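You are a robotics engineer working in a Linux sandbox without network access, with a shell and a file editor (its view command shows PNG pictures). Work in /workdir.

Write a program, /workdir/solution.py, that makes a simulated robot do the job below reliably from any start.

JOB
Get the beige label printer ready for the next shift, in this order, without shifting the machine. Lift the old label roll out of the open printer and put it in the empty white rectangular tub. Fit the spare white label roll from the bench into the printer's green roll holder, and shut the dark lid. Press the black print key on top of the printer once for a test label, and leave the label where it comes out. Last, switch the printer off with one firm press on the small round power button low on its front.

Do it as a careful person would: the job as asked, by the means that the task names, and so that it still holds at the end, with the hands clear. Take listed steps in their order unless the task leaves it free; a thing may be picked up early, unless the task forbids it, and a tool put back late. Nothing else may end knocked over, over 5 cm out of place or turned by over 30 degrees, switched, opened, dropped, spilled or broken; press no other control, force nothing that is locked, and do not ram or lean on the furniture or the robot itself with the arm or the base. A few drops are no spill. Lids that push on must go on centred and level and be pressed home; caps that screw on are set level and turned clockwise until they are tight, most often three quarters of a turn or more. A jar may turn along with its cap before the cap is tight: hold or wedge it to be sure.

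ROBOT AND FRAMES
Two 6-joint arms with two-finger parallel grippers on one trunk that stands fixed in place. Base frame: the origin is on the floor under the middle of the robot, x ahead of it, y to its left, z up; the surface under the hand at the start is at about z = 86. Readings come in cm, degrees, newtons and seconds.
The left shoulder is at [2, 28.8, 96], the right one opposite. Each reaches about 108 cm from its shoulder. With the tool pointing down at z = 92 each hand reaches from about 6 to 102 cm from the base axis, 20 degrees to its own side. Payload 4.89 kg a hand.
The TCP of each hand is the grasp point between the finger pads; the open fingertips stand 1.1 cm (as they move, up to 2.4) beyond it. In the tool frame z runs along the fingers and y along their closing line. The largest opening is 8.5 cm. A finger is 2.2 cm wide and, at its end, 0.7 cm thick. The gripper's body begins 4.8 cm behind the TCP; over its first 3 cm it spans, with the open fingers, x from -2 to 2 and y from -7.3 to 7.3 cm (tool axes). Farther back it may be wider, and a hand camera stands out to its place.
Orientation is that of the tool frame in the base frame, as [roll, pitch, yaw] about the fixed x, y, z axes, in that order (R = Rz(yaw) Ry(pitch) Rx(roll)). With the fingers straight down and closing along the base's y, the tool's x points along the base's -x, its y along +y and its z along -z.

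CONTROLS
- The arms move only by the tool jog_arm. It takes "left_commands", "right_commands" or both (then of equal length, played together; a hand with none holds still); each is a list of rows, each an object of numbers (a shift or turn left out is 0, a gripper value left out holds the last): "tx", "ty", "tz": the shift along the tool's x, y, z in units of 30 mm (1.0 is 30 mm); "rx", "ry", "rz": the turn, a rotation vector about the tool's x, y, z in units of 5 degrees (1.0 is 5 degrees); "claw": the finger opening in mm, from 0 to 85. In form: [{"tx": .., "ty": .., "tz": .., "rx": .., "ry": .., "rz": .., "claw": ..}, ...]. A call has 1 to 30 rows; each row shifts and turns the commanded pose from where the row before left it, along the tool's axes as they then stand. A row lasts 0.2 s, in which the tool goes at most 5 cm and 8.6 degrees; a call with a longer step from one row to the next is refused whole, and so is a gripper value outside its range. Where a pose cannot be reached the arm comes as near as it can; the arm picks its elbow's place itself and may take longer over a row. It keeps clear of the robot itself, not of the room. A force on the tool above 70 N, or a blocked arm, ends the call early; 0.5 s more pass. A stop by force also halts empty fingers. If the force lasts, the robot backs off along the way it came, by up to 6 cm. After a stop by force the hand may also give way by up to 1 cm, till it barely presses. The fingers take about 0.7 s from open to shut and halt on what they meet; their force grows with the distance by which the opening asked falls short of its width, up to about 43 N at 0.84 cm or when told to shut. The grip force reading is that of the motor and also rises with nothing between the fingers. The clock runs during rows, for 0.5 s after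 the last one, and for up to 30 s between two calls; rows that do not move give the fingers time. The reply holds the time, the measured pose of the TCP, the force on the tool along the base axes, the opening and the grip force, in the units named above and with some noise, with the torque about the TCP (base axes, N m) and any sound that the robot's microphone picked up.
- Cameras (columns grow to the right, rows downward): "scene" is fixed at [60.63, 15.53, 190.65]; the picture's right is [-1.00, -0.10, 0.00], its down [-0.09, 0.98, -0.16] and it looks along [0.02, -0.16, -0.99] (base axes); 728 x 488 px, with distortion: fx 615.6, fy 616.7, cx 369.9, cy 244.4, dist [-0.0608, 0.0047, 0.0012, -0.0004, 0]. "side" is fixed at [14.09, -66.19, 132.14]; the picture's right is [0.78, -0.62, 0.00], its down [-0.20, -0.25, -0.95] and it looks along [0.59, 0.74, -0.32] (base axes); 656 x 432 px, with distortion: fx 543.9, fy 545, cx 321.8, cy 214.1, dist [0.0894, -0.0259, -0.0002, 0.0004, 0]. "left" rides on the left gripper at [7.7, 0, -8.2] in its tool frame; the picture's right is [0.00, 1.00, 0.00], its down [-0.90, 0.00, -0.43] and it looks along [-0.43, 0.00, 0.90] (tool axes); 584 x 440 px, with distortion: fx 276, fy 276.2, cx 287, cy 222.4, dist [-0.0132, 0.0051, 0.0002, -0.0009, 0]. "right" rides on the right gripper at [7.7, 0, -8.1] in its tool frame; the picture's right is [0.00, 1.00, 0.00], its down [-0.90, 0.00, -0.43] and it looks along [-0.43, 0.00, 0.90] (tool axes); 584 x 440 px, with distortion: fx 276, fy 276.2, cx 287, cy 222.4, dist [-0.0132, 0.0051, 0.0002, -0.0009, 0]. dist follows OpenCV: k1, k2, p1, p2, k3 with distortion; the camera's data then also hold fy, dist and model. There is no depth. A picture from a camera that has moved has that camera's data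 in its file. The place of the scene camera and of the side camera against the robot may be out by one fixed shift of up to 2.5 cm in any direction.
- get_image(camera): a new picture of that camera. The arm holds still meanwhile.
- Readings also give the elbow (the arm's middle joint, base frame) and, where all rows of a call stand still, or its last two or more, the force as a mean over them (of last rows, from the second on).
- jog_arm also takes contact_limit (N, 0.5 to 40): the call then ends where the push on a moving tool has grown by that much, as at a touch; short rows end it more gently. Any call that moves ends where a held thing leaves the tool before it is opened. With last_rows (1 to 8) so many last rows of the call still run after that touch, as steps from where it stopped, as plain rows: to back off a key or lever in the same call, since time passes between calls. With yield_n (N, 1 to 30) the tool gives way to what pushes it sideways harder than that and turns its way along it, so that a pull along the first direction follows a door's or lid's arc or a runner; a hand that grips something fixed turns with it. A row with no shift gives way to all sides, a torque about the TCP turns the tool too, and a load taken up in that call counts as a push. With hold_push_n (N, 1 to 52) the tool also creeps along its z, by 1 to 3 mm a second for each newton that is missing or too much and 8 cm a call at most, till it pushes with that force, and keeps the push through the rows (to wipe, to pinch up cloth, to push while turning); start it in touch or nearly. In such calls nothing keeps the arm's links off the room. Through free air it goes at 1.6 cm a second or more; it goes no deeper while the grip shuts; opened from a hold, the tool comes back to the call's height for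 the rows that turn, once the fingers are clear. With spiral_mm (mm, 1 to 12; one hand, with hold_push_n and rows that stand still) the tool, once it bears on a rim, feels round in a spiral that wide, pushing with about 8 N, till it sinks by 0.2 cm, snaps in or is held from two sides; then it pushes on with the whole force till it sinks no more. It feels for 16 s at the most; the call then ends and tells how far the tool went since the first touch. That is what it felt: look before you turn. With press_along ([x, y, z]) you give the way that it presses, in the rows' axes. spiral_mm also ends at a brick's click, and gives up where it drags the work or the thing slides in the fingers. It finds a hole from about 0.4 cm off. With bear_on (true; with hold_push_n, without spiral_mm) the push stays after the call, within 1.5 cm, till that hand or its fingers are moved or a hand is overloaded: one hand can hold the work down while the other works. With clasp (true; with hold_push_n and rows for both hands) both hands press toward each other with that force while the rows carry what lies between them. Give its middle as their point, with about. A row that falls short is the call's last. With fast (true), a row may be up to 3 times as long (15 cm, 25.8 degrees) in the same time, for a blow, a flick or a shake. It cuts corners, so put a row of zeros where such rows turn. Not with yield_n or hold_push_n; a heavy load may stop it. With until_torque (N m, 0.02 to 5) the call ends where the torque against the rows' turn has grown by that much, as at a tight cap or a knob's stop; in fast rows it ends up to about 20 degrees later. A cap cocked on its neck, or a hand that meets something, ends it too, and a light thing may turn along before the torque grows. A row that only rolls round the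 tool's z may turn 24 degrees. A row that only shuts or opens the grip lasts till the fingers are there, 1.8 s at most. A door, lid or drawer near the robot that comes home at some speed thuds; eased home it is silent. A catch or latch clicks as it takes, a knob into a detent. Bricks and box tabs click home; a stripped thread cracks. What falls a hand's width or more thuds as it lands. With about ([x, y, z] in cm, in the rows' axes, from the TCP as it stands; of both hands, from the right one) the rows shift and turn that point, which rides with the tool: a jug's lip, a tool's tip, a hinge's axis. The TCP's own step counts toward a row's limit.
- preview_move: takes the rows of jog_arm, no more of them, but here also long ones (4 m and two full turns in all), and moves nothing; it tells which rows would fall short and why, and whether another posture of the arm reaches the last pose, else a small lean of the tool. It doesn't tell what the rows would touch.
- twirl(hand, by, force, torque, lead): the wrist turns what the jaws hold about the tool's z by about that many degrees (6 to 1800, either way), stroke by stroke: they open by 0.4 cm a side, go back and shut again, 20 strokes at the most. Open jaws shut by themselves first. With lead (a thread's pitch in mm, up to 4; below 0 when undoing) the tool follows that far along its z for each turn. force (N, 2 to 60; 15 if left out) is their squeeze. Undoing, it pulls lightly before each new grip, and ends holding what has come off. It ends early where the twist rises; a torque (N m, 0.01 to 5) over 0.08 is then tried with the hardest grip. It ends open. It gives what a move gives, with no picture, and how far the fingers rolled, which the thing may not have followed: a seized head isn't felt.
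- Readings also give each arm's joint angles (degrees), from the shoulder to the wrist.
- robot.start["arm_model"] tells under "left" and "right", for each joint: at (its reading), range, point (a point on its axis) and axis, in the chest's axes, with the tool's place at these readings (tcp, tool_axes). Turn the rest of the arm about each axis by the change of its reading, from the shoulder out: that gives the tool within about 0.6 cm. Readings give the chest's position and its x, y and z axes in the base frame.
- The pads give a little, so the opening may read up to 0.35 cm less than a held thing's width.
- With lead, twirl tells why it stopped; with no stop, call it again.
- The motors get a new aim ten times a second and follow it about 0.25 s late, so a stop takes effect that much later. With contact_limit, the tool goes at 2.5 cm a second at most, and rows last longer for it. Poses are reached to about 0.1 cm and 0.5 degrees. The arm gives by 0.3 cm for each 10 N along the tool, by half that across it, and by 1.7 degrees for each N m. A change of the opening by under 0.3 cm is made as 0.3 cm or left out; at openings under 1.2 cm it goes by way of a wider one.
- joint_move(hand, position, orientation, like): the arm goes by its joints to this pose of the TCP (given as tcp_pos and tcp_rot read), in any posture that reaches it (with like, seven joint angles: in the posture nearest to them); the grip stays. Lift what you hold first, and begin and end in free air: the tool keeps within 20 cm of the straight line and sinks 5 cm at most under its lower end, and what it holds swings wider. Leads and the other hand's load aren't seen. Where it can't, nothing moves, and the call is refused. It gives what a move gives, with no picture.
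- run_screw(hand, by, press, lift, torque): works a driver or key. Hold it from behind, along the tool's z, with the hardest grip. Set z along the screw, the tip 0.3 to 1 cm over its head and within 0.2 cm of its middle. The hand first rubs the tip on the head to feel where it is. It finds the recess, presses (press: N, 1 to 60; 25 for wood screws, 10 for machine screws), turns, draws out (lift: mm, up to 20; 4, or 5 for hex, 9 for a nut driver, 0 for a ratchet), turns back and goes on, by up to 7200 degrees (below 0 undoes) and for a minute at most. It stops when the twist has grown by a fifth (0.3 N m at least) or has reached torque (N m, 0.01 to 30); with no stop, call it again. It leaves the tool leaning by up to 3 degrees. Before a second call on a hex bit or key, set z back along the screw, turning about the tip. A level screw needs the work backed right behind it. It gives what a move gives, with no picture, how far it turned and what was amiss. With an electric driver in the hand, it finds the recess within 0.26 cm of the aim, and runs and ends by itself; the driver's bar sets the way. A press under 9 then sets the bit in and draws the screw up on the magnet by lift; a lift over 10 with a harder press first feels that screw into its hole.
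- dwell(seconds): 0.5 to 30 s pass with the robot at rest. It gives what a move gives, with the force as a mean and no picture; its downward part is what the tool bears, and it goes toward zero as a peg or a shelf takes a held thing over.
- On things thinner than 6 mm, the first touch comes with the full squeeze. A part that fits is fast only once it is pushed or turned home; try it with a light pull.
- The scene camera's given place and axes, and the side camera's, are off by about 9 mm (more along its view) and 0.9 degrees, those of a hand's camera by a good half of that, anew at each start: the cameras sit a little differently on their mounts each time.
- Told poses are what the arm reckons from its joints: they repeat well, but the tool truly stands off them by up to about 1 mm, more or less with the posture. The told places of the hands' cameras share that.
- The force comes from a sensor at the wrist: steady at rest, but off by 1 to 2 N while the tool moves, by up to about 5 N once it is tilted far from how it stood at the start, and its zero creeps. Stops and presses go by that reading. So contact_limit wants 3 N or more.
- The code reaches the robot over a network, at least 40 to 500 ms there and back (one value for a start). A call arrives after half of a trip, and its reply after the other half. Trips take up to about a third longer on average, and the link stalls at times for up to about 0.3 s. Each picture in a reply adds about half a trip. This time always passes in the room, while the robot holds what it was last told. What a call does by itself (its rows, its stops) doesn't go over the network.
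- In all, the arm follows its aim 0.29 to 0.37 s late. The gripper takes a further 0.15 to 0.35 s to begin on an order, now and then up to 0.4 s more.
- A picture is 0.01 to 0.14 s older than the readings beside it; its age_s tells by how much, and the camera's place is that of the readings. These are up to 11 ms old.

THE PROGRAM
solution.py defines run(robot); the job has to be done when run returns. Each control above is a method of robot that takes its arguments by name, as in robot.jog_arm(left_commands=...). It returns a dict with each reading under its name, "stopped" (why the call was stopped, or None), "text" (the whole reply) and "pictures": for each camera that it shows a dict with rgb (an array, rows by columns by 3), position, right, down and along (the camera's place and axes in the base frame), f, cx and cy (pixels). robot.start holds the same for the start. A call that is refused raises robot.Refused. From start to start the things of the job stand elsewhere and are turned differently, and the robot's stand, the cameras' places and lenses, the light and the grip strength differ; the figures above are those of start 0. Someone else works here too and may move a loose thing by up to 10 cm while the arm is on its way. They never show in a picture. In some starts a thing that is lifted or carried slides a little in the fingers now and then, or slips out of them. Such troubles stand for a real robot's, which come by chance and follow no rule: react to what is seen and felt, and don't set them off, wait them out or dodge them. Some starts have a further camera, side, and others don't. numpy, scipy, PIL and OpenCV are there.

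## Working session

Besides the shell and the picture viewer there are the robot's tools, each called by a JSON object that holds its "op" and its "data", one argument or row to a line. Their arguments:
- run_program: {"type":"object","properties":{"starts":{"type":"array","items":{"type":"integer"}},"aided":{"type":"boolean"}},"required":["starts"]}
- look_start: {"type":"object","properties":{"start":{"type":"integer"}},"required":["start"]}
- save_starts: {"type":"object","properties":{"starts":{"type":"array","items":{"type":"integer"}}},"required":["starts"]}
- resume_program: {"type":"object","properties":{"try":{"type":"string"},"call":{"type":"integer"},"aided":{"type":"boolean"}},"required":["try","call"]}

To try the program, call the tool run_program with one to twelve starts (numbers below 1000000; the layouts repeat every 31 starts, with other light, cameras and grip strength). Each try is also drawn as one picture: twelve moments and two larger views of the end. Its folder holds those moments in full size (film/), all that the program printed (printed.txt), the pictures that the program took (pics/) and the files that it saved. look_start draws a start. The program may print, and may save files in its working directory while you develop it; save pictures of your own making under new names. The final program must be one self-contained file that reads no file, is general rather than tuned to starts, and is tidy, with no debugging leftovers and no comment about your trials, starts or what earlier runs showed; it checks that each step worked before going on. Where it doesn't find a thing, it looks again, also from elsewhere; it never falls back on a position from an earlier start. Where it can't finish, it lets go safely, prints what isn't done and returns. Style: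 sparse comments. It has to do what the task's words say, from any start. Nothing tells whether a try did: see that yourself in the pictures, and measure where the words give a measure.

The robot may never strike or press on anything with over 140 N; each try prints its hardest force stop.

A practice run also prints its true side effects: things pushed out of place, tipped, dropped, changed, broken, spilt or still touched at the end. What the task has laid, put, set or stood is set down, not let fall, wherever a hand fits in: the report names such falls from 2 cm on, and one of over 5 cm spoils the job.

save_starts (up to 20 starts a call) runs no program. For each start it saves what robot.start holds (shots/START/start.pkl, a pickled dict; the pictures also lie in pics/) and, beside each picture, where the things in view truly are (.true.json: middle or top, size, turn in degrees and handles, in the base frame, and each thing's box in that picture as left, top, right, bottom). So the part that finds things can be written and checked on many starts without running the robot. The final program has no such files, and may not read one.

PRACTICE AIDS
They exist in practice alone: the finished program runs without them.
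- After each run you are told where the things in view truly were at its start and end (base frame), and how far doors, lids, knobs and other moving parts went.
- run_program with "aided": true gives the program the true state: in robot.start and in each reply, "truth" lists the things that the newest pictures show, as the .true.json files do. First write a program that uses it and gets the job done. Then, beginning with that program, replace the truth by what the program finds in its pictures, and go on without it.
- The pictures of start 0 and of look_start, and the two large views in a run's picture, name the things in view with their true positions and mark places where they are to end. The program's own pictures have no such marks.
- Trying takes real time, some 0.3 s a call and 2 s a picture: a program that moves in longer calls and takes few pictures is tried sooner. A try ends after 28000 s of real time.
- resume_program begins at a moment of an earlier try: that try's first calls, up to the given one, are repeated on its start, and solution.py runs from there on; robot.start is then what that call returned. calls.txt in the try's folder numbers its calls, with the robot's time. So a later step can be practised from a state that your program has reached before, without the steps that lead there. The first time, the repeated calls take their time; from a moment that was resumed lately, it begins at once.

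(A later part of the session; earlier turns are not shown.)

View /tmp/ends33b.png

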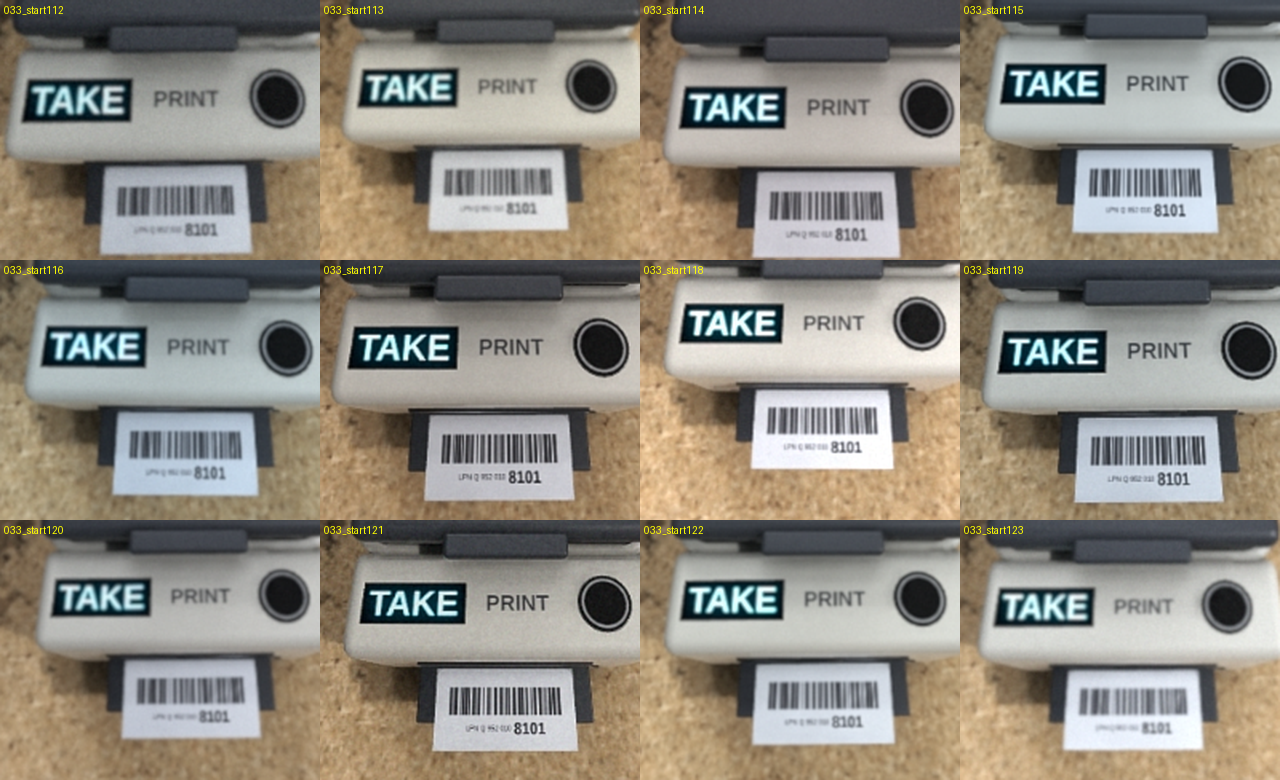

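{"op": "run_program", "data": {
  "starts": [124,125,126,127,128,129,130,131,132,133,134,135]
}}

```text
start 124: the program ran to its end; ended at 251 s after 148 calls; force stops 0; side effects: none; picture: runs/034_start124/film.png
truly, at the start (base frame, cm): label roll middle [84.7, 10.0, 90.4], turned -90.0 degrees; sorting tub top [71.6, -26.7, 86.2], turned -12.0 degrees; label roll middle [67.3, 26.0, 89.5], turned -90.0 degrees; printer lid middle [91.7, 10.0, 102.6], turned to 78.0 degrees (shut 0.0, open 105.0); print key middle [75.5, 6.0, 94.7], slid to -0.0 (shut 0.0, open 0.2); printer power key middle [73.5, 6.0, 88.5], slid to -0.0 (shut 0.0, open 0.2); label printer middle [82.2, 10.0, 90.7], turned -90.0 degrees
truly, at the end (base frame, cm): label roll middle [71.5, -26.6, 89.9], turned -102.0 degrees; label roll middle [84.8, 10.0, 90.3], turned -90.0 degrees; printer lid middle [85.1, 10.0, 95.6], turned to -0.0 degrees (shut 0.0, open 105.0); print key middle [75.5, 6.0, 94.7], slid to -0.0 (shut 0.0, open 0.2); printer power key middle [73.5, 6.0, 88.5], slid to -0.0 (shut 0.0, open 0.2); label printer middle [82.2, 10.0, 90.7], turned -90.0 degrees; sponge middle [45.0, -52.0, 87.6]
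truly, parts that move: printer lid turns from 0 (shut) to 105 (open) degrees: 78 at the start, -0 to 78 on the way, -0 at the end; print key slides from 0 (shut) to 2 (open) mm: -0 at the start, -0 to -0 on the way, -0 at the end; printer power key slides from 0 (shut) to 2 (open) mm: -0 at the start, -0 to -0 on the way, -0 at the end; spray bottle trigger turns from 0 (shut) to 20 (open) degrees: -0 at the start, -0 to -0 on the way, -0 at the end; power strip switch turns from -12 (shut) to 12 (open) degrees: 12 at the start, 12 to 12 on the way, 12 at the end
The printer is ready and switched off.

start 125: the program ran to its end; ended at 257 s after 147 calls; force stops 0; side effects: none; picture: runs/034_start125/film.png
truly, at the start (base frame, cm): label roll middle [79.7, 15.0, 90.4], turned -90.0 degrees; sorting tub top [57.6, -10.1, 86.2], turned 176.0 degrees; label roll middle [62.3, 31.0, 89.5], turned -90.0 degrees; printer lid middle [86.7, 15.0, 102.6], turned to 78.0 degrees (shut 0.0, open 105.0); print key middle [70.5, 11.0, 94.7], slid to -0.0 (shut 0.0, open 0.2); printer power key middle [68.5, 11.0, 88.5], slid to -0.0 (shut 0.0, open 0.2); label printer middle [77.2, 15.0, 90.7], turned -90.0 degrees; jar lid middle [77.0, 32.0, 93.1], turned -90.0 degrees
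truly, at the end (base frame, cm): label roll middle [58.1, -10.0, 89.9], turned -93.0 degrees; sorting tub top [57.6, -10.1, 86.2], turned 176.0 degrees; label roll middle [79.7, 15.0, 90.3], turned -90.0 degrees; printer lid middle [80.1, 15.0, 95.6], turned to -0.0 degrees (shut 0.0, open 105.0); print key middle [70.5, 11.0, 94.7], slid to -0.0 (shut 0.0, open 0.2); printer power key middle [68.5, 11.0, 88.5], slid to -0.0 (shut 0.0, open 0.2); label printer middle [77.2, 15.0, 90.7], turned -90.0 degrees; sponge middle [40.0, -47.0, 87.6]; bagged spoon middle [68.4, -55.0, 86.7], turned -70.0 degrees
truly, parts that move: printer lid turns from 0 (shut) to 105 (open) degrees: 78 at the start, -0 to 78 on the way, -0 at the end; print key slides from 0 (shut) to 2 (open) mm: -0 at the start, -0 to -0 on the way, -0 at the end; printer power key slides from 0 (shut) to 2 (open) mm: -0 at the start, -0 to -0 on the way, -0 at the end; power strip switch turns from -12 (shut) to 12 (open) degrees: 12 at the start, 12 to 12 on the way, 12 at the end
The printer is ready and switched off.

start 126: the program ran to its end; ended at 265 s after 151 calls; force stops 0; side effects: none; picture: runs/034_start126/film.png
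truly, at the start (base frame, cm): label roll middle [84.7, 10.0, 90.4], turned -90.0 degrees; sorting tub top [63.9, -21.3, 86.2], turned -177.0 degrees; label roll middle [67.3, 26.0, 89.5], turned -90.0 degrees; printer lid middle [91.7, 10.0, 102.6], turned to 78.0 degrees (shut 0.0, open 105.0); print key middle [75.5, 6.0, 94.7], slid to -0.0 (shut 0.0, open 0.2); printer power key middle [73.5, 6.0, 88.5], slid to -0.0 (shut 0.0, open 0.2); label printer middle [82.2, 10.0, 90.7], turned -90.0 degrees
truly, at the end (base frame, cm): label roll middle [64.0, -21.2, 89.9], turned -88.0 degrees; sorting tub top [63.9, -21.4, 86.2], turned -177.0 degrees; label roll middle [84.7, 9.9, 90.3], turned -90.0 degrees; printer lid middle [85.1, 10.0, 95.6], turned to -0.0 degrees (shut 0.0, open 105.0); print key middle [75.5, 6.0, 94.7], slid to -0.0 (shut 0.0, open 0.2); printer power key middle [73.5, 6.0, 88.5], slid to -0.0 (shut 0.0, open 0.2); label printer middle [82.2, 10.0, 90.7], turned -90.0 degrees; sponge middle [45.0, -52.0, 87.6]
truly, parts that move: printer lid turns from 0 (shut) to 105 (open) degrees: 78 at the start, -0 to 78 on the way, -0 at the end; print key slides from 0 (shut) to 2 (open) mm: -0 at the start, -0 to -0 on the way, -0 at the end; printer power key slides from 0 (shut) to 2 (open) mm: -0 at the start, -0 to -0 on the way, -0 at the end; power strip switch turns from -12 (shut) to 12 (open) degrees: 12 at the start, 12 to 12 on the way, 12 at the end; spray bottle trigger turns from 0 (shut) to 20 (open) degrees: -0 at the start, -0 to -0 on the way, -0 at the end; second left drawer slides from 0 (shut) to 420 (open) mm: 0 at the start, 0 to 0 on the way, 0 at the end
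The printer is ready and switched off.

start 127: the program ran to its end; ended at 268 s after 143 calls; force stops 0; side effects: none; picture: runs/034_start127/film.png
truly, at the start (base frame, cm): label roll middle [79.7, 5.0, 90.4], turned -90.0 degrees; sorting tub top [75.4, -34.8, 86.2], turned 3.0 degrees; label roll middle [62.3, 21.0, 89.5], turned -90.0 degrees; printer lid middle [86.7, 5.0, 102.6], turned to 78.0 degrees (shut 0.0, open 105.0); print key middle [70.5, 1.0, 94.7], slid to -0.0 (shut 0.0, open 0.2); printer power key middle [68.5, 1.0, 88.5], slid to -0.0 (shut 0.0, open 0.2); label printer middle [77.2, 5.0, 90.7], turned -90.0 degrees
truly, at the end (base frame, cm): label roll middle [74.8, -35.0, 89.9], turned -86.0 degrees; sorting tub top [75.4, -34.8, 86.2], turned 3.0 degrees; label roll middle [79.7, 5.0, 90.3], turned -90.0 degrees; printer lid middle [80.1, 5.0, 95.6], turned to -0.0 degrees (shut 0.0, open 105.0); print key middle [70.5, 1.0, 94.7], slid to -0.0 (shut 0.0, open 0.2); printer power key middle [68.5, 1.0, 88.5], slid to -0.0 (shut 0.0, open 0.2); label printer middle [77.2, 5.0, 90.7], turned -90.0 degrees; sponge middle [40.0, -57.0, 87.6]
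truly, parts that move: printer lid turns from 0 (shut) to 105 (open) degrees: 78 at the start, -0 to 78 on the way, -0 at the end; print key slides from 0 (shut) to 2 (open) mm: -0 at the start, -0 to -0 on the way, -0 at the end; printer power key slides from 0 (shut) to 2 (open) mm: -0 at the start, -0 to -0 on the way, -0 at the end; power strip switch turns from -12 (shut) to 12 (open) degrees: 12 at the start, 12 to 12 on the way, 12 at the end
The printer is ready and switched off.

start 128: the program ran to its end; ended at 250 s after 151 calls; force stops 0; side effects: none; picture: runs/034_start128/film.png
truly, at the start (base frame, cm): label roll middle [84.7, 15.0, 90.4], turned -90.0 degrees; sorting tub top [74.4, -11.4, 86.2], turned 85.0 degrees; label roll middle [67.3, 31.0, 89.5], turned -90.0 degrees; printer lid middle [91.7, 15.0, 102.6], turned to 78.0 degrees (shut 0.0, open 105.0); print key middle [75.5, 11.0, 94.7], slid to -0.0 (shut 0.0, open 0.2); label printer middle [82.2, 15.0, 90.7], turned -90.0 degrees
truly, at the end (base frame, cm): label roll middle [73.5, -11.4, 90.0], turned -96.0 degrees; sorting tub top [74.4, -11.4, 86.2], turned 85.0 degrees; label roll middle [84.7, 14.9, 90.3], turned -90.0 degrees; printer lid middle [85.1, 15.0, 95.6], turned to -0.0 degrees (shut 0.0, open 105.0); print key middle [75.5, 11.0, 94.7], slid to -0.0 (shut 0.0, open 0.2); printer power key middle [73.5, 11.0, 88.5], slid to -0.0 (shut 0.0, open 0.2); label printer middle [82.2, 15.0, 90.7], turned -90.0 degrees; sponge middle [45.0, -47.0, 87.6]
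truly, parts that move: printer lid turns from 0 (shut) to 105 (open) degrees: 78 at the start, -0 to 78 on the way, -0 at the end; print key slides from 0 (shut) to 2 (open) mm: -0 at the start, -0 to -0 on the way, -0 at the end; printer power key slides from 0 (shut) to 2 (open) mm: -0 at the start, -0 to -0 on the way, -0 at the end; spray bottle trigger turns from 0 (shut) to 20 (open) degrees: -0 at the start, -0 to -0 on the way, -0 at the end; power strip switch turns from -12 (shut) to 12 (open) degrees: 12 at the start, 12 to 12 on the way, 12 at the end
The printer is ready and switched off.

start 129: the program ran to its end; ended at 241 s after 143 calls; force stops 0; side effects: none; picture: runs/034_start129/film.png
truly, at the start (base frame, cm): label roll middle [79.7, 10.0, 90.4], turned -90.0 degrees; sorting tub top [64.5, -10.4, 86.2], turned 102.0 degrees; label roll middle [62.3, 26.0, 89.5], turned -90.0 degrees; printer lid middle [86.7, 10.0, 102.6], turned to 78.0 degrees (shut 0.0, open 105.0); print key middle [70.5, 6.0, 94.7], slid to -0.0 (shut 0.0, open 0.2); printer power key middle [68.5, 6.0, 88.5], slid to -0.0 (shut 0.0, open 0.2); label printer middle [77.2, 10.0, 90.7], turned -90.0 degrees; sorting tub middle [64.5, -10.4, 88.0], turned 102.0 degrees
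truly, at the end (base frame, cm): label roll middle [64.1, -10.5, 89.9], turned -78.0 degrees; sorting tub top [64.5, -10.4, 86.2], turned 102.0 degrees; label roll middle [79.7, 9.9, 90.3], turned -90.0 degrees; printer lid middle [80.1, 10.0, 95.6], turned to -0.0 degrees (shut 0.0, open 105.0); print key middle [70.5, 6.0, 94.7], slid to -0.0 (shut 0.0, open 0.2); printer power key middle [68.5, 6.0, 88.5], slid to -0.0 (shut 0.0, open 0.2); label printer middle [77.2, 10.0, 90.7], turned -90.0 degrees; sponge middle [40.0, -52.0, 87.6]
truly, parts that move: printer lid turns from 0 (shut) to 105 (open) degrees: 78 at the start, -0 to 78 on the way, -0 at the end; print key slides from 0 (shut) to 2 (open) mm: -0 at the start, -0 to -0 on the way, -0 at the end; printer power key slides from 0 (shut) to 2 (open) mm: -0 at the start, -0 to -0 on the way, -0 at the end; power strip switch turns from -12 (shut) to 12 (open) degrees: 12 at the start, 12 to 12 on the way, 12 at the end
The printer is ready and switched off.

start 130: the program ran to its end; ended at 251 s after 146 calls; force stops 0; side effects: none; picture: runs/034_start130/film.png
truly, at the start (base frame, cm): label roll middle [79.7, 5.0, 90.4], turned -90.0 degrees; sorting tub top [62.2, -26.5, 86.2], turned 10.0 degrees; label roll middle [62.3, 21.0, 89.5], turned -90.0 degrees; printer lid middle [86.7, 5.0, 102.6], turned to 78.0 degrees (shut 0.0, open 105.0); print key middle [70.5, 1.0, 94.7], slid to -0.0 (shut 0.0, open 0.2); printer power key middle [68.5, 1.0, 88.5], slid to -0.0 (shut 0.0, open 0.2); label printer middle [77.2, 5.0, 90.7], turned -90.0 degrees; sorting tub middle [62.2, -26.5, 88.0], turned 10.0 degrees
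truly, at the end (base frame, cm): label roll middle [61.2, -26.7, 90.0], turned -80.0 degrees; label roll middle [79.7, 4.9, 90.3], turned -90.0 degrees; printer lid middle [80.1, 5.0, 95.6], turned to -0.0 degrees (shut 0.0, open 105.0); print key middle [70.5, 1.0, 94.7], slid to -0.0 (shut 0.0, open 0.2); printer power key middle [68.5, 1.0, 88.5], slid to -0.0 (shut 0.0, open 0.2); label printer middle [77.2, 5.0, 90.7], turned -90.0 degrees; sponge middle [40.0, -57.0, 87.6]; sorting tub middle [62.2, -26.5, 88.0], turned 10.0 degrees
truly, parts that move: printer lid turns from 0 (shut) to 105 (open) degrees: 78 at the start, -0 to 78 on the way, -0 at the end; print key slides from 0 (shut) to 2 (open) mm: -0 at the start, -0 to -0 on the way, -0 at the end; printer power key slides from 0 (shut) to 2 (open) mm: -0 at the start, -0 to -0 on the way, -0 at the end; spray bottle trigger turns from 0 (shut) to 20 (open) degrees: -0 at the start, -0 to -0 on the way, -0 at the end; power strip switch turns from -12 (shut) to 12 (open) degrees: 12 at the start, 12 to 12 on the way, 12 at the end
The printer is ready and switched off.

start 131: the program ran to its end; ended at 242 s after 149 calls; force stops 0; side effects: none; picture: runs/034_start131/film.png
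truly, at the start (base frame, cm): label roll middle [84.7, 10.0, 90.4], turned -90.0 degrees; sorting tub top [71.5, -18.5, 86.2], turned -146.0 degrees; label roll middle [67.3, 26.0, 89.5], turned -90.0 degrees; printer lid middle [91.7, 10.0, 102.6], turned to 78.0 degrees (shut 0.0, open 105.0); print key middle [75.5, 6.0, 94.7], slid to -0.0 (shut 0.0, open 0.2); printer power key middle [73.5, 6.0, 88.5], slid to -0.0 (shut 0.0, open 0.2); label printer middle [82.2, 10.0, 90.7], turned -90.0 degrees; sorting tub middle [71.5, -18.5, 88.0], turned -146.0 degrees
truly, at the end (base frame, cm): label roll middle [71.5, -18.5, 89.9], turned -56.0 degrees; sorting tub top [71.5, -18.5, 86.2], turned -146.0 degrees; label roll middle [84.7, 9.8, 90.3], turned -90.0 degrees; printer lid middle [85.1, 10.0, 95.6], turned to -0.0 degrees (shut 0.0, open 105.0); print key middle [75.5, 6.0, 94.7], slid to -0.0 (shut 0.0, open 0.2); printer power key middle [73.5, 6.0, 88.5], slid to -0.0 (shut 0.0, open 0.2); label printer middle [82.2, 10.0, 90.7], turned -90.0 degrees; sponge middle [45.0, -52.0, 87.6]
truly, parts that move: printer lid turns from 0 (shut) to 105 (open) degrees: 78 at the start, -0 to 78 on the way, -0 at the end; print key slides from 0 (shut) to 2 (open) mm: -0 at the start, -0 to -0 on the way, -0 at the end; printer power key slides from 0 (shut) to 2 (open) mm: -0 at the start, -0 to -0 on the way, -0 at the end; spray bottle trigger turns from 0 (shut) to 20 (open) degrees: -0 at the start, -0 to -0 on the way, -0 at the end; power strip switch turns from -12 (shut) to 12 (open) degrees: 12 at the start, 12 to 12 on the way, 12 at the end; second left drawer slides from 0 (shut) to 420 (open) mm: 0 at the start, 0 to 0 on the way, 0 at the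 end
The printer is ready and switched off.

start 132: the program ran to its end; ended at 274 s after 141 calls; force stops 0; side effects: none; picture: runs/034_start132/film.png
truly, at the start (base frame, cm): label roll middle [79.7, 10.0, 90.4], turned -90.0 degrees; sorting tub top [57.6, -30.3, 86.2], turned -48.0 degrees; label roll middle [62.3, 26.0, 89.5], turned -90.0 degrees; printer lid middle [86.7, 10.0, 102.6], turned to 78.0 degrees (shut 0.0, open 105.0); print key middle [70.5, 6.0, 94.7], slid to -0.0 (shut 0.0, open 0.2); printer power key middle [68.5, 6.0, 88.5], slid to -0.0 (shut 0.0, open 0.2); label printer middle [77.2, 10.0, 90.7], turned -90.0 degrees
truly, at the end (base frame, cm): label roll middle [57.2, -30.7, 89.9], turned -49.0 degrees; sorting tub top [57.6, -30.3, 86.2], turned -48.0 degrees; label roll middle [79.7, 9.9, 90.3], turned -90.0 degrees; printer lid middle [80.1, 10.0, 95.6], turned to -0.0 degrees (shut 0.0, open 105.0); print key middle [70.5, 6.0, 94.7], slid to -0.0 (shut 0.0, open 0.2); printer power key middle [68.5, 6.0, 88.5], slid to -0.0 (shut 0.0, open 0.2); label printer middle [77.2, 10.0, 90.7], turned -90.0 degrees; sponge middle [40.0, -52.0, 87.6]; sorting tub middle [57.6, -30.3, 88.0], turned -48.0 degrees
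truly, parts that move: printer lid turns from 0 (shut) to 105 (open) degrees: 78 at the start, -0 to 78 on the way, -0 at the end; print key slides from 0 (shut) to 2 (open) mm: -0 at the start, -0 to -0 on the way, -0 at the end; printer power key slides from 0 (shut) to 2 (open) mm: -0 at the start, -0 to -0 on the way, -0 at the end; power strip switch turns from -12 (shut) to 12 (open) degrees: 12 at the start, 12 to 12 on the way, 12 at the end; top left drawer slides from 0 (shut) to 420 (open) mm: 0 at the start, 0 to 0 on the way, 0 at the end; spray bottle trigger turns from 0 (shut) to 20 (open) degrees: -0 at the start, -0 to -0 on the way, -0 at the end; second left drawer slides from 0 (shut) to 420 (open) mm: 0 at the start, 0 to 0 on the way, 0 at the end
The printer is ready and switched off.

start 133: the program ran to its end; ended at 286 s after 169 calls; force stops 0; side effects: none; picture: runs/034_start133/film.png
truly, at the start (base frame, cm): label roll middle [79.7, 15.0, 90.4], turned -90.0 degrees; sorting tub top [64.3, -12.9, 86.2], turned 54.0 degrees; label roll middle [62.3, 31.0, 89.5], turned -90.0 degrees; printer lid middle [86.7, 15.0, 102.6], turned to 78.0 degrees (shut 0.0, open 105.0); print key middle [70.5, 11.0, 94.7], slid to -0.0 (shut 0.0, open 0.2); printer power key middle [68.5, 11.0, 88.5], slid to -0.0 (shut 0.0, open 0.2); label printer middle [77.2, 15.0, 90.7], turned -90.0 degrees
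truly, at the end (base frame, cm): label roll middle [64.1, -13.2, 89.9], turned -36.0 degrees; sorting tub top [64.3, -12.9, 86.2], turned 54.0 degrees; label roll middle [79.7, 15.0, 90.4], turned -90.0 degrees; printer lid middle [80.1, 15.0, 95.6], turned to -0.0 degrees (shut 0.0, open 105.0); print key middle [70.5, 11.0, 94.7], slid to -0.0 (shut 0.0, open 0.2); printer power key middle [68.5, 11.0, 88.5], slid to -0.0 (shut 0.0, open 0.2); label printer middle [77.2, 15.0, 90.7], turned -90.0 degrees; sponge middle [40.0, -47.0, 87.6]; bagged spoon middle [68.4, -55.0, 86.7], turned -70.0 degrees
truly, parts that move: printer lid turns from 0 (shut) to 105 (open) degrees: 78 at the start, -0 to 78 on the way, -0 at the end; print key slides from 0 (shut) to 2 (open) mm: -0 at the start, -0 to -0 on the way, -0 at the end; printer power key slides from 0 (shut) to 2 (open) mm: -0 at the start, -0 to -0 on the way, -0 at the end; spray bottle trigger turns from 0 (shut) to 20 (open) degrees: -0 at the start, -0 to -0 on the way, -0 at the end; power strip switch turns from -12 (shut) to 12 (open) degrees: 12 at the start, 12 to 12 on the way, 12 at the end; top left drawer slides from 0 (shut) to 420 (open) mm: 0 at the start, 0 to 0 on the way, 0 at the end; second left drawer slides from 0 (shut) to 420 (open) mm: 0 at the start, 0 to 0 on the way, 0 at the end
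Trouble: the roll slipped out of the fingers.
The printer is ready and switched off.

start 134: the program ran to its end; ended at 268 s after 185 calls; force stops 0; side effects: none; picture: runs/034_start134/film.png
truly, at the start (base frame, cm): label roll middle [84.7, 10.0, 90.4], turned -90.0 degrees; sorting tub top [69.4, -15.0, 86.2], turned -42.0 degrees; label roll middle [67.3, 26.0, 89.5], turned -90.0 degrees; printer lid middle [91.7, 10.0, 102.6], turned to 78.0 degrees (shut 0.0, open 105.0); print key middle [75.5, 6.0, 94.7], slid to -0.0 (shut 0.0, open 0.2); printer power key middle [73.5, 6.0, 88.5], slid to -0.0 (shut 0.0, open 0.2); label printer middle [82.2, 10.0, 90.7], turned -90.0 degrees
truly, at the end (base frame, cm): label roll middle [70.2, -13.9, 90.0], turned -42.0 degrees; label roll middle [84.7, 9.9, 90.3], turned -90.0 degrees; printer lid middle [85.1, 10.0, 95.6], turned to -0.0 degrees (shut 0.0, open 105.0); print key middle [75.5, 6.0, 94.7], slid to -0.0 (shut 0.0, open 0.2); printer power key middle [73.5, 6.0, 88.5], slid to -0.0 (shut 0.0, open 0.2); label printer middle [82.2, 10.0, 90.7], turned -90.0 degrees; sponge middle [45.0, -52.0, 87.6]
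truly, parts that move: printer lid turns from 0 (shut) to 105 (open) degrees: 78 at the start, -0 to 78 on the way, -0 at the end; print key slides from 0 (shut) to 2 (open) mm: -0 at the start, -0 to -0 on the way, -0 at the end; printer power key slides from 0 (shut) to 2 (open) mm: -0 at the start, -0 to -0 on the way, -0 at the end; spray bottle trigger turns from 0 (shut) to 20 (open) degrees: -0 at the start, -0 to -0 on the way, -0 at the end; power strip switch turns from -12 (shut) to 12 (open) degrees: 12 at the start, 12 to 12 on the way, 12 at the end
Trouble: the roll slipped out of the fingers.
The printer is ready and switched off.

start 135: the program ran to its end; ended at 247 s after 145 calls; force stops 0; side effects: none; picture: runs/034_start135/film.png
truly, at the start (base frame, cm): label roll middle [79.7, 15.0, 90.4], turned -90.0 degrees; sorting tub top [66.5, -8.9, 86.2], turned 99.0 degrees; label roll middle [62.3, 31.0, 89.5], turned -90.0 degrees; printer lid middle [86.7, 15.0, 102.6], turned to 78.0 degrees (shut 0.0, open 105.0); print key middle [70.5, 11.0, 94.7], slid to -0.0 (shut 0.0, open 0.2); printer power key middle [68.5, 11.0, 88.5], slid to -0.0 (shut 0.0, open 0.2); label printer middle [77.2, 15.0, 90.7], turned -90.0 degrees; jar lid middle [77.0, 32.0, 93.1], turned -90.0 degrees
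truly, at the end (base frame, cm): label roll middle [67.9, -8.8, 90.0], turned -81.0 degrees; sorting tub top [66.5, -8.9, 86.2], turned 99.0 degrees; label roll middle [79.7, 15.0, 90.3], turned -90.0 degrees; printer lid middle [80.1, 15.0, 95.6], turned to -0.0 degrees (shut 0.0, open 105.0); print key middle [70.5, 11.0, 94.7], slid to -0.0 (shut 0.0, open 0.2); printer power key middle [68.5, 11.0, 88.5], slid to -0.0 (shut 0.0, open 0.2); label printer middle [77.2, 15.0, 90.7], turned -90.0 degrees; sponge middle [40.0, -47.0, 87.6]; bagged spoon middle [68.4, -55.0, 86.7], turned -70.0 degrees
truly, parts that move: printer lid turns from 0 (shut) to 105 (open) degrees: 78 at the start, -0 to 78 on the way, -0 at the end; print key slides from 0 (shut) to 2 (open) mm: -0 at the start, -0 to -0 on the way, -0 at the end; printer power key slides from 0 (shut) to 2 (open) mm: -0 at the start, -0 to -0 on the way, -0 at the end; power strip switch turns from -12 (shut) to 12 (open) degrees: 12 at the start, 12 to 12 on the way, 12 at the end
The printer is ready and switched off.
```

```bash
cd /workdir && cat src/a_head.py src/b_vision.py
```

```text
"""Change a label printer's roll, shut its lid, print a test label and switch it off.

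Lengths are in cm, angles in degrees, forces in N. The printer's frame lies on the bench
under the middle of the roll holder, with x toward the back of the machine and z up.
"""
import itertools
from collections import namedtuple
from contextlib import suppress

import cv2
import numpy as np
from numpy.linalg import norm
from scipy.ndimage import map_coordinates
from scipy.optimize import least_squares, minimize
from scipy.spatial.transform import Rotation

NOMINAL_BENCH_Z = 86.0
TRAVEL_HEIGHT, OVER_LID, HOVER = 18.7, 28.5, 6.0
HINT_SCORE, PRINTER_SCORE, TUB_SCORE, ROLL_SCORE = 0.02, 0.22, 0.3, 0.31
SEARCH_RADIUS = 20.0

ROLL_RADIUS, CORE_RADIUS, ROLL_WIDTH, LABEL_WIDTH = 3.6, 1.27, 6.2, 5.8
OPENINGS = {ROLL_WIDTH: 7.6, 2 * ROLL_RADIUS: 8.0}
TUB = np.array([(-5.0, -6.5, 0.0), (5.0, 6.5, 4.0)])
TUB_HOLLOW = np.array([(-4.4, -5.9, 0.3), (4.4, 5.9, 8.0)])

BODY = np.array([(-11.3, -6.5, 0.0), (7.9, 6.5, 9.0)])
BAY = np.array([(-6.7, -6.1, 2.0), (7.4, 6.1, 15.0)])
SIDE_PLATE = np.array([(-3.1, 3.2, 0.0), (3.1, 3.8, 5.55)])
PLATEN = np.array([(-6.7, -3.5, 7.5), (-5.7, 3.5, 8.45)])
HOLDER = np.array([0.0, 0.0, 4.4])
PRINT_KEY = np.array([-9.2, -4.0, 8.85])
POWER_KEY = np.array([-11.25, -4.0, 2.5])
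DISPLAY = np.array([-9.2, 3.9, 8.6])
SHELF = np.array([-12.3, 0.0, 5.3])
HINGE = np.array([8.0, 0.0, 9.0])
LID_LENGTH, LID_THICKNESS, LID_OPEN = 15.2, 1.2, 78.0

CAMERA = np.array([7.7, 0.0, -8.2])
CAMERA_AXES = Rotation.from_euler("zy", [90, -25.5], degrees=True).as_matrix()
UP = np.array([0.0, 0.0, 1.0])

Found = namedtuple("Found", "pose score")
Load = namedtuple("Load", "centre axes width")


class Trouble(Exception):
    """A step did not work."""


class Halt(Exception):
    """It is unsafe or useless to go on."""


class Slip(Trouble):
    """A roll has left the fingers."""


class OutOfReach(Trouble):
    """The other hand may do better."""


def turn(axes, degrees):
    return Rotation.from_euler(axes, degrees, degrees=True).as_matrix()


def unit(vectors):
    return vectors / (norm(vectors, axis=-1, keepdims=True) + 1e-9)


def apart(first, second):
    return norm(first[:2] - second[:2])


def place(pose, points):
    """Points of a thing at pose (x, y, z, yaw, ...) in the base frame."""
    return np.asarray(points, float) @ turn("z", pose[3]).T + pose[:3]


def local(pose, points):
    return (points[..., :3] - pose[:3]) @ turn("z", pose[3])


def box_distance(points, low, high):
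    """Distance from points to a box; negative inside it."""
    excess = np.maximum(low - points, points - high)
    return norm(np.maximum(excess, 0), axis=-1) + np.minimum(excess.max(-1), 0)


def rectangle(centre, half_x, half_y):
    corners = np.array([(-1, -1, 0), (1, -1, 0), (1, 1, 0), (-1, 1, 0)])
    return np.asarray(centre) + corners * (half_x, half_y, 0)


def circle(centre, radius, count=24):
    angles = np.linspace(0, 2 * np.pi, count, endpoint=False)
    return np.asarray(centre) + radius * np.c_[np.cos(angles), np.sin(angles), np.zeros(count)]


def box_corners(low, high):
    return np.array(list(itertools.product(*zip(low, high))))


def rims(roll, radius=ROLL_RADIUS):
    """Points round both ends of a roll, whose pose is its middle and its axis."""
    frame = Rotation.align_vectors([roll[3:]], [UP])[0].as_matrix()
    return roll[:3] + np.concatenate([circle(side * ROLL_WIDTH / 2 * UP, radius, 48) for side in (-1, 1)]) @ frame.T


# ---------------------------------------------------------------- pictures

class Camera:
    """A picture's geometry. `fix` shifts and turns the told mount along its own axes."""

    def __init__(self, picture, fix=None):
        self.origin = np.array(picture["position"], float)
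        axes = np.array([picture["right"], picture["down"], picture["along"]], float).T
        self.axes = Rotation.from_matrix(axes).as_matrix()
        if fix is not None:
            self.origin = self.origin + self.axes @ fix[:3]
            self.axes = self.axes @ Rotation.from_rotvec(fix[3:6], degrees=True).as_matrix()
        self.focal = np.array([picture["f"], picture.get("fy", picture["f"])], float)
        self.centre = np.array([picture["cx"], picture["cy"]], float)
        self.dist = np.array(picture.get("dist", np.zeros(5)), float)

    def _distort(self, xy):
        k1, k2, p1, p2, k3 = self.dist
        x, y = xy[..., 0], xy[..., 1]
        r = np.minimum(x * x + y * y, 4.0)
        gain = 1 + r * (k1 + r * (k2 + r * k3))
        return np.stack([x * gain + 2 * p1 * x * y + p2 * (r + 2 * x * x),
                         y * gain + 2 * p2 * x * y + p1 * (r + 2 * y * y)], -1)

    def project(self, points):
        rays = (np.asarray(points, float) - self.origin) @ self.axes
        xy = rays[..., :2] / np.maximum(rays[..., 2:], 0.01)
        return self._distort(np.clip(xy, -3, 3)) * self.focal + self.centre

    def on_plane(self, pixels, z):
        seen = (np.asarray(pixels, float) - self.centre) / self.focal
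        xy = seen
        for _ in range(4):
            xy = xy + seen - self._distort(xy)
        rays = np.c_[xy, np.ones(len(xy))] @ self.axes.T
        return self.origin + rays * ((z - self.origin[2]) / rays[:, 2:])

    def scale(self, point):
        """Pixels to the cm at a point."""
        return self.focal[0] / max((point - self.origin) @ self.axes[:, 2], 3.0)


def ramp(values, zero, one):
    return np.clip((values - zero) / (one - zero), 0, 1)


def colour_terms(rgb):
    red, green, blue = np.log(cv2.GaussianBlur(rgb.astype(np.float32), (0, 0), 0.7) + 8).transpose(2, 0, 1)
    return red, green, blue, red - blue, green - (red + blue) / 2


def bench_colour(rgb):
    """Warmth and green tinge of the wooden bench, which take out a camera's colour cast."""
    _, green, _, warmth, tinge = colour_terms(rgb)
    wood = (warmth > np.percentile(warmth, 80) - 0.17) & (green > np.median(green) - 0.4)
    return np.median(warmth[wood]), np.median(tinge[wood])


class View(Camera):
    """A picture with its colour maps and a mask of the pixels that show the room.

    A close view has an `aim`, and things are only searched for round that point.
    """

    def __init__(self, picture, wood, fix=None, aim=None):
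        super().__init__(picture, fix)
        self.aim = aim
        red, green, blue, warmth, tinge = colour_terms(picture["rgb"])
        warmth, tinge, light = warmth - wood[0], tinge - wood[1], green - np.percentile(green, 75)
        yellow = ramp(tinge - 0.114 * warmth, 0.012, 0.065) * ramp(warmth, -0.42, -0.28) * ramp(light, -1.9, -1.4)
        self.maps = {"white": ramp(np.abs(warmth + 0.42), 0.375, 0.075) * ramp(light, -1.3, -0.9),
                     "paper": blue - ramp(warmth, -0.44, 0.0) * 0.6,
                     "cool": ramp(warmth, -0.1, -0.44),
                     "yellow": yellow,
                     "dark": -np.logaddexp(red, np.percentile(red, 75) - 0.3) / 0.6,
                     "dim": -np.exp(red) / 255,
                     "cyan": ramp(green - red, 0.15, 0.65)}
        self.free = np.ones(yellow.shape, np.uint8)
        self._blurred = {}

    def hide(self, points):
        hull = cv2.convexHull(self.project(points).round().astype(np.int32))
        cv2.fillConvexPoly(self.free, hull, 0)

    def shows(self, pixels):
        return map_coordinates(self.free, [pixels[..., 1], pixels[..., 0]], order=0) > 0

    def read(self, name, pixels, blur=0.0):
        key = name, round(blur * 2) / 2
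        if key not in self._blurred:
            self._blurred[key] = cv2.GaussianBlur(self.maps[name], (0, 0), key[1]) if key[1] else self.maps[name]
        return map_coordinates(self._blurred[key], [pixels[..., 1], pixels[..., 0]], order=1, mode="nearest")

    def patch(self, name, pose, centre, half_x, half_y, pitch=0.1):
        """A level rectangle of a thing, seen square on."""
        x, y = np.meshgrid(np.arange(-half_x, half_x, pitch), np.arange(-half_y, half_y, pitch), indexing="ij")
        return self.read(name, self.project(place(pose, np.stack([x, y, 0 * x], -1) + centre)))


# ---------------------------------------------------------------- outlines of the things
# An outline is a list of (colour map, pixels, outward normals); the map is high on the inner side.

def border(name, pixels, count):
    hull = cv2.convexHull(pixels.astype(np.float32))[:, 0].astype(float)
    sides = np.roll(hull, -1, axis=0) - hull
    lengths = norm(sides, axis=1) + 1e-9
    ends = np.cumsum(lengths)
    along = (np.arange(count) + 0.5) / count * ends[-1]
    i = np.searchsorted(ends, along)
    tangents = sides[i] / lengths[i, None]
    points = hull[i] + tangents * (along - ends[i] + lengths[i])[:, None]
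    return name, points, np.c_[tangents[:, 1], -tangents[:, 0]]


def curve(name, pixels, inside):
    tangents = np.gradient(pixels, axis=0)
    normals = np.c_[tangents[:, 1], -tangents[:, 0]] / (norm(tangents, axis=1)[:, None] + 1e-9)
    return name, pixels, normals * np.sign(np.sum(normals * (pixels - inside)))


def printer_outline(view, pose):
    shelf = border("dark", view.project(place(pose, rectangle(SHELF, 1.2, 3.75))), 24)
    return [border("dark", view.project(place(pose, circle(PRINT_KEY - 0.15 * UP, 1.11))), 32),
            border("dark", view.project(place(pose, rectangle(DISPLAY, 0.8, 2.1))), 48), shelf]


def tub_outline(view, pose):
    return [border("white", view.project(place(pose, box_corners(*TUB))), 120)]


def contrasts(view, outline, pose, reach):
    """For each edge, the contrast across it at its samples; nan where the picture does not show them."""
    span = max(reach * view.scale(pose[:3]), 1.0)
    result = []
    for name, pixels, normals in outline(view, pose):
        across = pixels + np.multiply.outer([-span, span], normals)
        inner, outer = view.read(name, across, (span - 1) / 2)
        result.append(np.where(view.shows(across).all(0), np.minimum(inner - outer, 1.0), np.nan))
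    return result


def fit(views, outline, pose, steps, reaches):
    """Slides an outline onto the pictures along the rows of `steps` (changes of pose worth about 1 cm)."""
    pose, steps = np.array(pose, float), np.asarray(steps, float)

    def cost(x, start, reach):
        values = np.concatenate([edge for view in views for edge in contrasts(view, outline, start + x @ steps, reach)])
        shown = np.isfinite(values)
        return -values[shown].sum() / max(shown.sum(), 0.35 * len(values))

    for reach in reaches:
        simplex = np.r_[np.zeros((1, len(steps))), reach * np.eye(len(steps))]
        best = minimize(cost, simplex[0], (pose, reach), "Nelder-Mead",
                        options={"initial_simplex": simplex, "xatol": reach / 12, "fatol": 1.0})
        pose = pose + best.x @ steps
    return Found(pose, -best.fun)


def plan_peaks(view, name, z, patterns, count, fill=1):
    """Best places (x, y, yaw) of patterns of weighted rectangles in a plan of the bench at height z."""
    pitch = 0.3
    x, y = np.meshgrid(np.arange(30, 115, pitch), np.arange(-70, 60, pitch), indexing="ij")
    pixels = view.project(np.stack([x, y, np.full_like(x, z)], -1))
    shown = view.shows(pixels)
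    plan = view.read(name, pixels).astype(np.float32)
    plan[~shown] = np.median(plan[shown]) if shown.any() else 0
    plan = cv2.morphologyEx(plan, cv2.MORPH_CLOSE, np.ones((fill, fill), np.uint8))
    best, yaws = np.full(plan.shape, -np.inf, np.float32), np.zeros(plan.shape)
    u, v = np.mgrid[-36:37, -36:37] * pitch
    for yaw, parts in patterns:
        c, s = np.cos(np.radians(yaw)), np.sin(np.radians(yaw))
        kernel = np.zeros(u.shape, np.float32)
        for weight, (mid_x, mid_y), (half_x, half_y) in parts:
            part = (np.abs(c * u + s * v - mid_x) < half_x) & (np.abs(c * v - s * u - mid_y) < half_y)
            kernel += weight * part / part.sum()
        response = cv2.filter2D(plan, -1, kernel)
        yaws[response > best] = yaw
        best = np.maximum(best, response)
    peaks = (best == cv2.dilate(best, np.ones((13, 13), np.uint8))) & shown
    if view.aim is not None:
        peaks &= np.hypot(x - view.aim[0], y - view.aim[1]) < SEARCH_RADIUS
    order = np.argsort(-best[peaks])[:count]
    return np.c_[x[peaks], y[peaks], yaws[peaks]][order]


# ---------------------------------------------------------------- finding the things
# Each finder lists what it found, best first; it tries the `likely` poses besides its own search.

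def on_bench(yaw_step):
    return np.diag([1.0, 1.0, 0.0, yaw_step])[[0, 1, 3]]


def ranked(found):
    return sorted(found, key=lambda f: -f.score)


def fit_printer(view, pose):
    steps = on_bench(10.0)
    steps[2, :2] = np.radians(10.0) * turn("z", pose[3])[:2, 1] * -DISPLAY[0]
    pose = fit([view], printer_outline, pose, steps, (0.45, 0.25, 0.1)).pose
    key, display, shelf = contrasts(view, printer_outline, pose, 0.15)
    if not np.isfinite(np.r_[key, display]).all():
        return Found(pose, 0.0)
    second = np.nanmax([np.percentile(key, 35), np.percentile(shelf, 35)])
    return Found(pose, min(np.percentile(display, 35), second))


def find_printer(view, bench_z, likely):
    key, display, panel = (0, -4), (0, 3.9), (0, 0)
    parts = [(1, key, (0.8, 0.8)), (-0.7, key, (1.8, 1.9)), (1.5, display, (0.8, 2.1)),
             (-1.3, display, (1.6, 2.5)), (-0.5, panel, (1.6, 1.5))]
    patterns = [(yaw, parts) for yaw in range(-60, 61, 6)]
    peaks = [peak for fill in (1, 5) for peak in plan_peaks(view, "dark", bench_z + DISPLAY[2], patterns, 6, fill)]
    parts = [(1, display, (0.6, 1.8)), (-1, display, (2.0, 2.6))]
    peaks += list(plan_peaks(view, "cyan", bench_z + DISPLAY[2], [(yaw, parts) for yaw, _ in patterns], 3))
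    poses = [np.r_[place(np.array([x, y, bench_z, yaw]), [-DISPLAY[0], 0, 0]), yaw] for x, y, yaw in peaks]
    return ranked(fit_printer(view, pose) for pose in poses + likely)


def darker_than_panel(view, printer, centre, half_x, half_y, percentile):
    panel = np.median(view.patch("dark", printer, (DISPLAY[0], -0.5, DISPLAY[2]), 1.2, 1.5))
    return np.percentile(view.patch("dark", printer, centre, half_x, half_y), percentile) - panel


def lid_covers_bay(view, printer):
    return darker_than_panel(view, printer, (-1.5, 0, HINGE[2] + LID_THICKNESS), 3, 3, 30) > 0.08


def label_is_out(view, printer):
    return darker_than_panel(view, printer, SHELF + 0.5 * UP, 0.7, 2.2, 40) < 0.55


def display_is_lit(view, printer):
    return darker_than_panel(view, printer, DISPLAY, 0.55, 1.7, 10) < 0.6


def fit_tub(view, pose):
    pose = fit([view], tub_outline, pose, on_bench(9.0), (0.5, 0.2)).pose
    rim = contrasts(view, tub_outline, pose, 0.3)[0]
    return Found(pose, np.nanpercentile(rim, 20) if np.isfinite(rim).mean() > 0.6 else 0.0)


def find_tub(view, bench_z, likely):
    parts = [(2, (0, 0), TUB[1, :2]), (-2, (0, 0), TUB[1, :2] + 2.2)]
    patterns = [(yaw, parts) for yaw in range(0, 180, 12)]
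    found = [fit_tub(view, pose) for pose in likely]
    for x, y, yaw in plan_peaks(view, "white", bench_z + TUB[1, 2] * 0.6, patterns, 6):
        starts = [fit([view], tub_outline, [x, y, bench_z, yaw + extra], on_bench(9.0), (1.2,))
                  for extra in (0, 45, 90, 135)]
        found.append(fit_tub(view, ranked(starts)[0].pose))
    return ranked(found)


def roll_evidence(view, rolls, reach):
    """Weighted sum of the contrasts at a roll's edges, and of the weights, for many poses (middle, axis) at once."""
    centres, axes = rolls[:, None, :3], rolls[:, None, 3:]
    eye = view.origin - centres
    offset = np.sum(eye * axes, -1)
    toward = unit(eye - offset[..., None] * axes)
    aside, distance = np.cross(axes, toward), np.sum(eye * toward, -1)
    limit = np.arccos(ROLL_RADIUS / np.maximum(distance, ROLL_RADIUS))
    side_seen = ramp((distance - ROLL_RADIUS) / norm(eye, axis=-1), 0.0, 0.5)
    face_seen = ramp((np.abs(offset) - ROLL_WIDTH / 2) / norm(eye, axis=-1), 0.1, 0.45)
    scale = view.scale(np.median(rolls[:, :3], axis=0))
    reach = max(reach, 1 / scale)

    def pixels(along, angle, radius):
        along, angle = np.broadcast_arrays(along, angle)
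        ring = np.cos(angle)[..., None] * toward + np.sin(angle)[..., None] * aside
        return view.project(centres + along[..., None] * axes + radius * ring)

    sides, spread = np.tile([-1.0, 1.0], 12), np.linspace(-0.88, 0.88, 24)
    round_face, face = np.linspace(0, 2 * np.pi, 24, endpoint=False), np.sign(offset) * ROLL_WIDTH / 2
    label = pixels(sides * (LABEL_WIDTH / 2 - reach), spread * limit, ROLL_RADIUS)
    margin = pixels(sides * (LABEL_WIDTH / 2 + min(reach, 0.12)), spread * limit, ROLL_RADIUS)
    flanks = [pixels(spread * LABEL_WIDTH / 2, sides * limit, ROLL_RADIUS + r) for r in (-reach, reach)]
    edges = [("paper", side_seen / 2, label, pixels(sides * (LABEL_WIDTH / 2 + reach), spread * limit, ROLL_RADIUS)),
             ("cool", side_seen / 2, label, margin), ("yellow", side_seen, margin, label),
             ("paper", side_seen, *flanks),
             ("yellow", face_seen * 0.7, *(pixels(face, round_face, ROLL_RADIUS + r) for r in (-reach, reach))),
             ("yellow", face_seen * 0.8, *(pixels(face, round_face, CORE_RADIUS + r) for r in (reach, -reach)))]
    total = weights = 0.0
    for name, weight, inner, outer in edges:
        contrast = view.read(name, inner, (reach * scale - 1) / 2) - view.read(name, outer, (reach * scale - 1) / 2)
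        shown = view.shows(inner) & view.shows(outer)
        total = total + np.mean(weight * shown * np.clip(contrast, -0.3, 0.8), axis=1)
        weights = weights + weight[:, 0] * np.maximum(shown.mean(1), 0.7)
    return total, weights


def fit_roll(views, rolls, freedom, reaches):
    """Breeds the best pose from rough ones; `freedom` scales the random steps."""
    random = np.random.default_rng(0)
    for i, reach in enumerate(reaches):
        parents, rolls = len(rolls), np.resize(rolls, (max(len(rolls), 400), 6))
        rolls[parents:] += random.normal(size=rolls[parents:].shape) * freedom * reach * 0.87 ** i
        rolls[:, 3:] = unit(rolls[:, 3:])
        total, weights = np.sum([roll_evidence(view, rolls, reach) for view in views], axis=0)
        scores = total / np.maximum(weights, 1e-6)
        rolls = rolls[np.argsort(-scores)[:max(48 >> i // 2, 4)]]
    return Found(rolls[0], scores.max())


def find_rolls(views, bench_z, likely):
    """With one view only, a roll is taken to rest on the bench."""
    random = np.random.default_rng(0)
    spots = [] if views[0].aim is None else [(np.r_[views[0].aim[:2], bench_z + 6], views[0])]
    for view, (name, half) in itertools.product(views, (("white", 2.6), ("yellow", 3.6))):
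        patterns = [(0, [(1, (0, 0), (half, half)), (-1, (0, 0), (half + 2.4, half + 2.4))])]
        for peak in plan_peaks(view, name, bench_z + 6, patterns, 5 // len(views)):
            if all(apart(peak, spot) > 2.5 for spot, _ in spots):
                spots.append((np.r_[peak[:2], bench_z + 6], view))
    found, rise = [], float(len(views) > 1)
    freedom, reaches = np.array([1, 1, rise, 0.25, 0.25, 0.25]), (0.9, 0.7, 0.5, 0.35, 0.25, 0.17, 0.12, 0.1, 0.1)
    for spot, view in spots:
        ray = (spot - view.origin) / (spot - view.origin)[2]
        centres = spot + ray * (rise * 9 * random.random((1500, 1)) ** 2 - 2.5)
        rolls = np.c_[centres + random.normal(size=centres.shape) * (1.3, 1.3, 0), random.normal(size=centres.shape)]
        found.append(fit_roll(views, rolls, freedom, reaches))
    for pose in [f.pose for f in ranked(found)[:2]] + likely:
        found.append(fit_roll(views, pose[None], freedom * 1.5, reaches[3:] + reaches[-2:]))
    return ranked(found)


def may_be_in_things(views, points):
    """Which points lie in front of something other than the bench in every view."""
    pixels = [view.project(points) for view in views]
    return np.all([view.shows(p) & (view.read("cool", p, 2) > 0.7) for view, p in zip(views, pixels)], axis=0)


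def bare_place(view, near):
    """A point of the bench with room round it, not far from `near`, and how much room."""
    pitch = 0.5
    x, y = np.meshgrid(np.arange(-16, 16, pitch), np.arange(-20, 20, pitch), indexing="ij")
    points = near + np.stack([x, y, 0 * x], -1)
    pixels = view.project(points)
    bare = view.shows(pixels) & (view.read("cool", pixels, 2) + view.read("yellow", pixels, 2) < 0.5)
    room = cv2.distanceTransform(np.pad(bare, 1).astype(np.uint8), cv2.DIST_L2, 5)[1:-1, 1:-1] * pitch
    best = np.unravel_index(np.argmax(np.minimum(room, 9.0) - 0.1 * np.hypot(x, y)), room.shape)
    return points[best], room[best]


# ---------------------------------------------------------------- the hand cameras' mounting error

def bench_matches(pictures, bench_z):
    """For pairs of pictures, the pixels that show the same specks of the bench."""
    sift = cv2.SIFT_create(1500, contrastThreshold=0.015)
    features = []
    for picture in pictures:
        grey = cv2.cvtColor(picture["rgb"][:int(picture["cy"]) + 15], cv2.COLOR_RGB2GRAY)
        points, descriptors = sift.detectAndCompute(grey, None)
        if len(points) > 20:
            features.append((picture, np.array([p.pt for p in points]) - 0.25, descriptors))
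    pairs = []
    for (a, a_points, a_marks), (b, b_points, b_marks) in itertools.combinations(features, 2):
        candidates = cv2.BFMatcher().knnMatch(a_marks, b_marks, k=2)
        matches = [best for best, second in candidates if best.distance < 0.8 * second.distance]
        in_a, in_b = a_points[[m.queryIdx for m in matches]], b_points[[m.trainIdx for m in matches]]
        near = np.flatnonzero(norm(Camera(a).on_plane(in_a, bench_z) - Camera(b).on_plane(in_b, bench_z), axis=1) < 4)
        if len(near) >= 12:
            keep = near[::max(1, len(near) // 120)]
            pairs.append((a, in_a[keep], b, in_b[keep]))
    return pairs


def finger_outline(view, pose, axes, width):
    tip, gap = 1.1, width / 2
    lines = [((1.1, gap + 0.55, tip - 0.1), (1.1, gap + 0.15, tip - 0.1)),
             ((0.8, gap, tip), (-0.8, gap, tip)), ((-1.1, gap, tip - 0.4), (-1.1, gap, tip - 3.0))]
    return [curve("dim", view.project(pose[:3] + np.linspace(*line, 12) * (1, side, 1) @ axes.T),
                  view.project(pose[:3] + axes @ (0.3, side * (gap + 0.6), 0.0)))
            for line in lines for side in (-1, 1)]


def tool_pose(picture):
    """The tool's position and axes when a hand camera took a picture."""
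    camera = Camera(picture)
    axes = camera.axes @ CAMERA_AXES.T
    return camera.origin - axes @ CAMERA, axes


def calibrate(pictures, bench_z, width):
    """A hand camera's `fix` followed by the bench's height, or None.

    The open fingers, close to the lens, give its shift; the bench's grain in several views gives the rest.
    """
    pairs = bench_matches(pictures, bench_z)
    if len(pairs) < len(pictures):
        return None

    def misses(values, fix, free):
        fix = fix.copy()
        fix[free] = values
        return np.concatenate([(Camera(b, fix).project(Camera(a, fix).on_plane(in_a, fix[6])) - in_b).ravel()
                               for a, in_a, b, in_b in pairs])

    fix, free = np.r_[np.zeros(6), bench_z], list(range(7))
    for tolerance in (5.0, 1.5, 0.6):
        fix = least_squares(misses, fix, loss="cauchy", f_scale=tolerance, args=(fix, free)).x
    position, axes = tool_pose(pictures[0])
    brightest, free = dict(pictures[0], rgb=np.max([picture["rgb"] for picture in pictures], axis=0)), [3, 4, 5, 6]
    for reaches in ((0.5, 0.2, 0.08), (0.15, 0.06), (0.05,)):
        view = View(brightest, (0, 0), fix)
        steps = view.axes.T * [[1], [1], [2]]
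        seen = fit([view], lambda v, pose: finger_outline(v, pose, axes, width), position, steps, reaches).pose
        fix[:3] -= (seen - position) @ view.axes
        solution = least_squares(misses, fix[free], loss="cauchy", f_scale=0.6, args=(fix, free))
        fix[free] = solution.x
    return fix if np.median(np.abs(solution.fun)) < 1.2 else None
```

```bash
cd /workdir && cat > dev/ends3.py <<'EOF'
import sys, glob
from PIL import Image, ImageDraw
runs = sorted(glob.glob(f"runs/{sys.argv[1]}"))
W, H = 190, 170
im = Image.new("RGB", (3 * (2 * W + 10), 4 * H))
for i, r in enumerate(runs[:12]):
    ps = sorted(glob.glob(r + "/pics/*.png"), key=lambda f: int(f.split("/")[-1].split("_")[0]))
    for k, p in enumerate(ps[-2:]):
        t = Image.open(p).convert("RGB").crop((200, 5, 400, 184)).resize((W, H), Image.LANCZOS).rotate(180)
        if k == 0: ImageDraw.Draw(t).text((4, 4), r.split("/")[-1], fill=(255, 255, 0))
        im.paste(t, (i % 3 * (2 * W + 10) + k * W, i // 3 * H))
im.save(sys.argv[2])
EOF
python3 dev/ends3.py '034_*' /tmp/ends34.png
```

```text
(no output)
```

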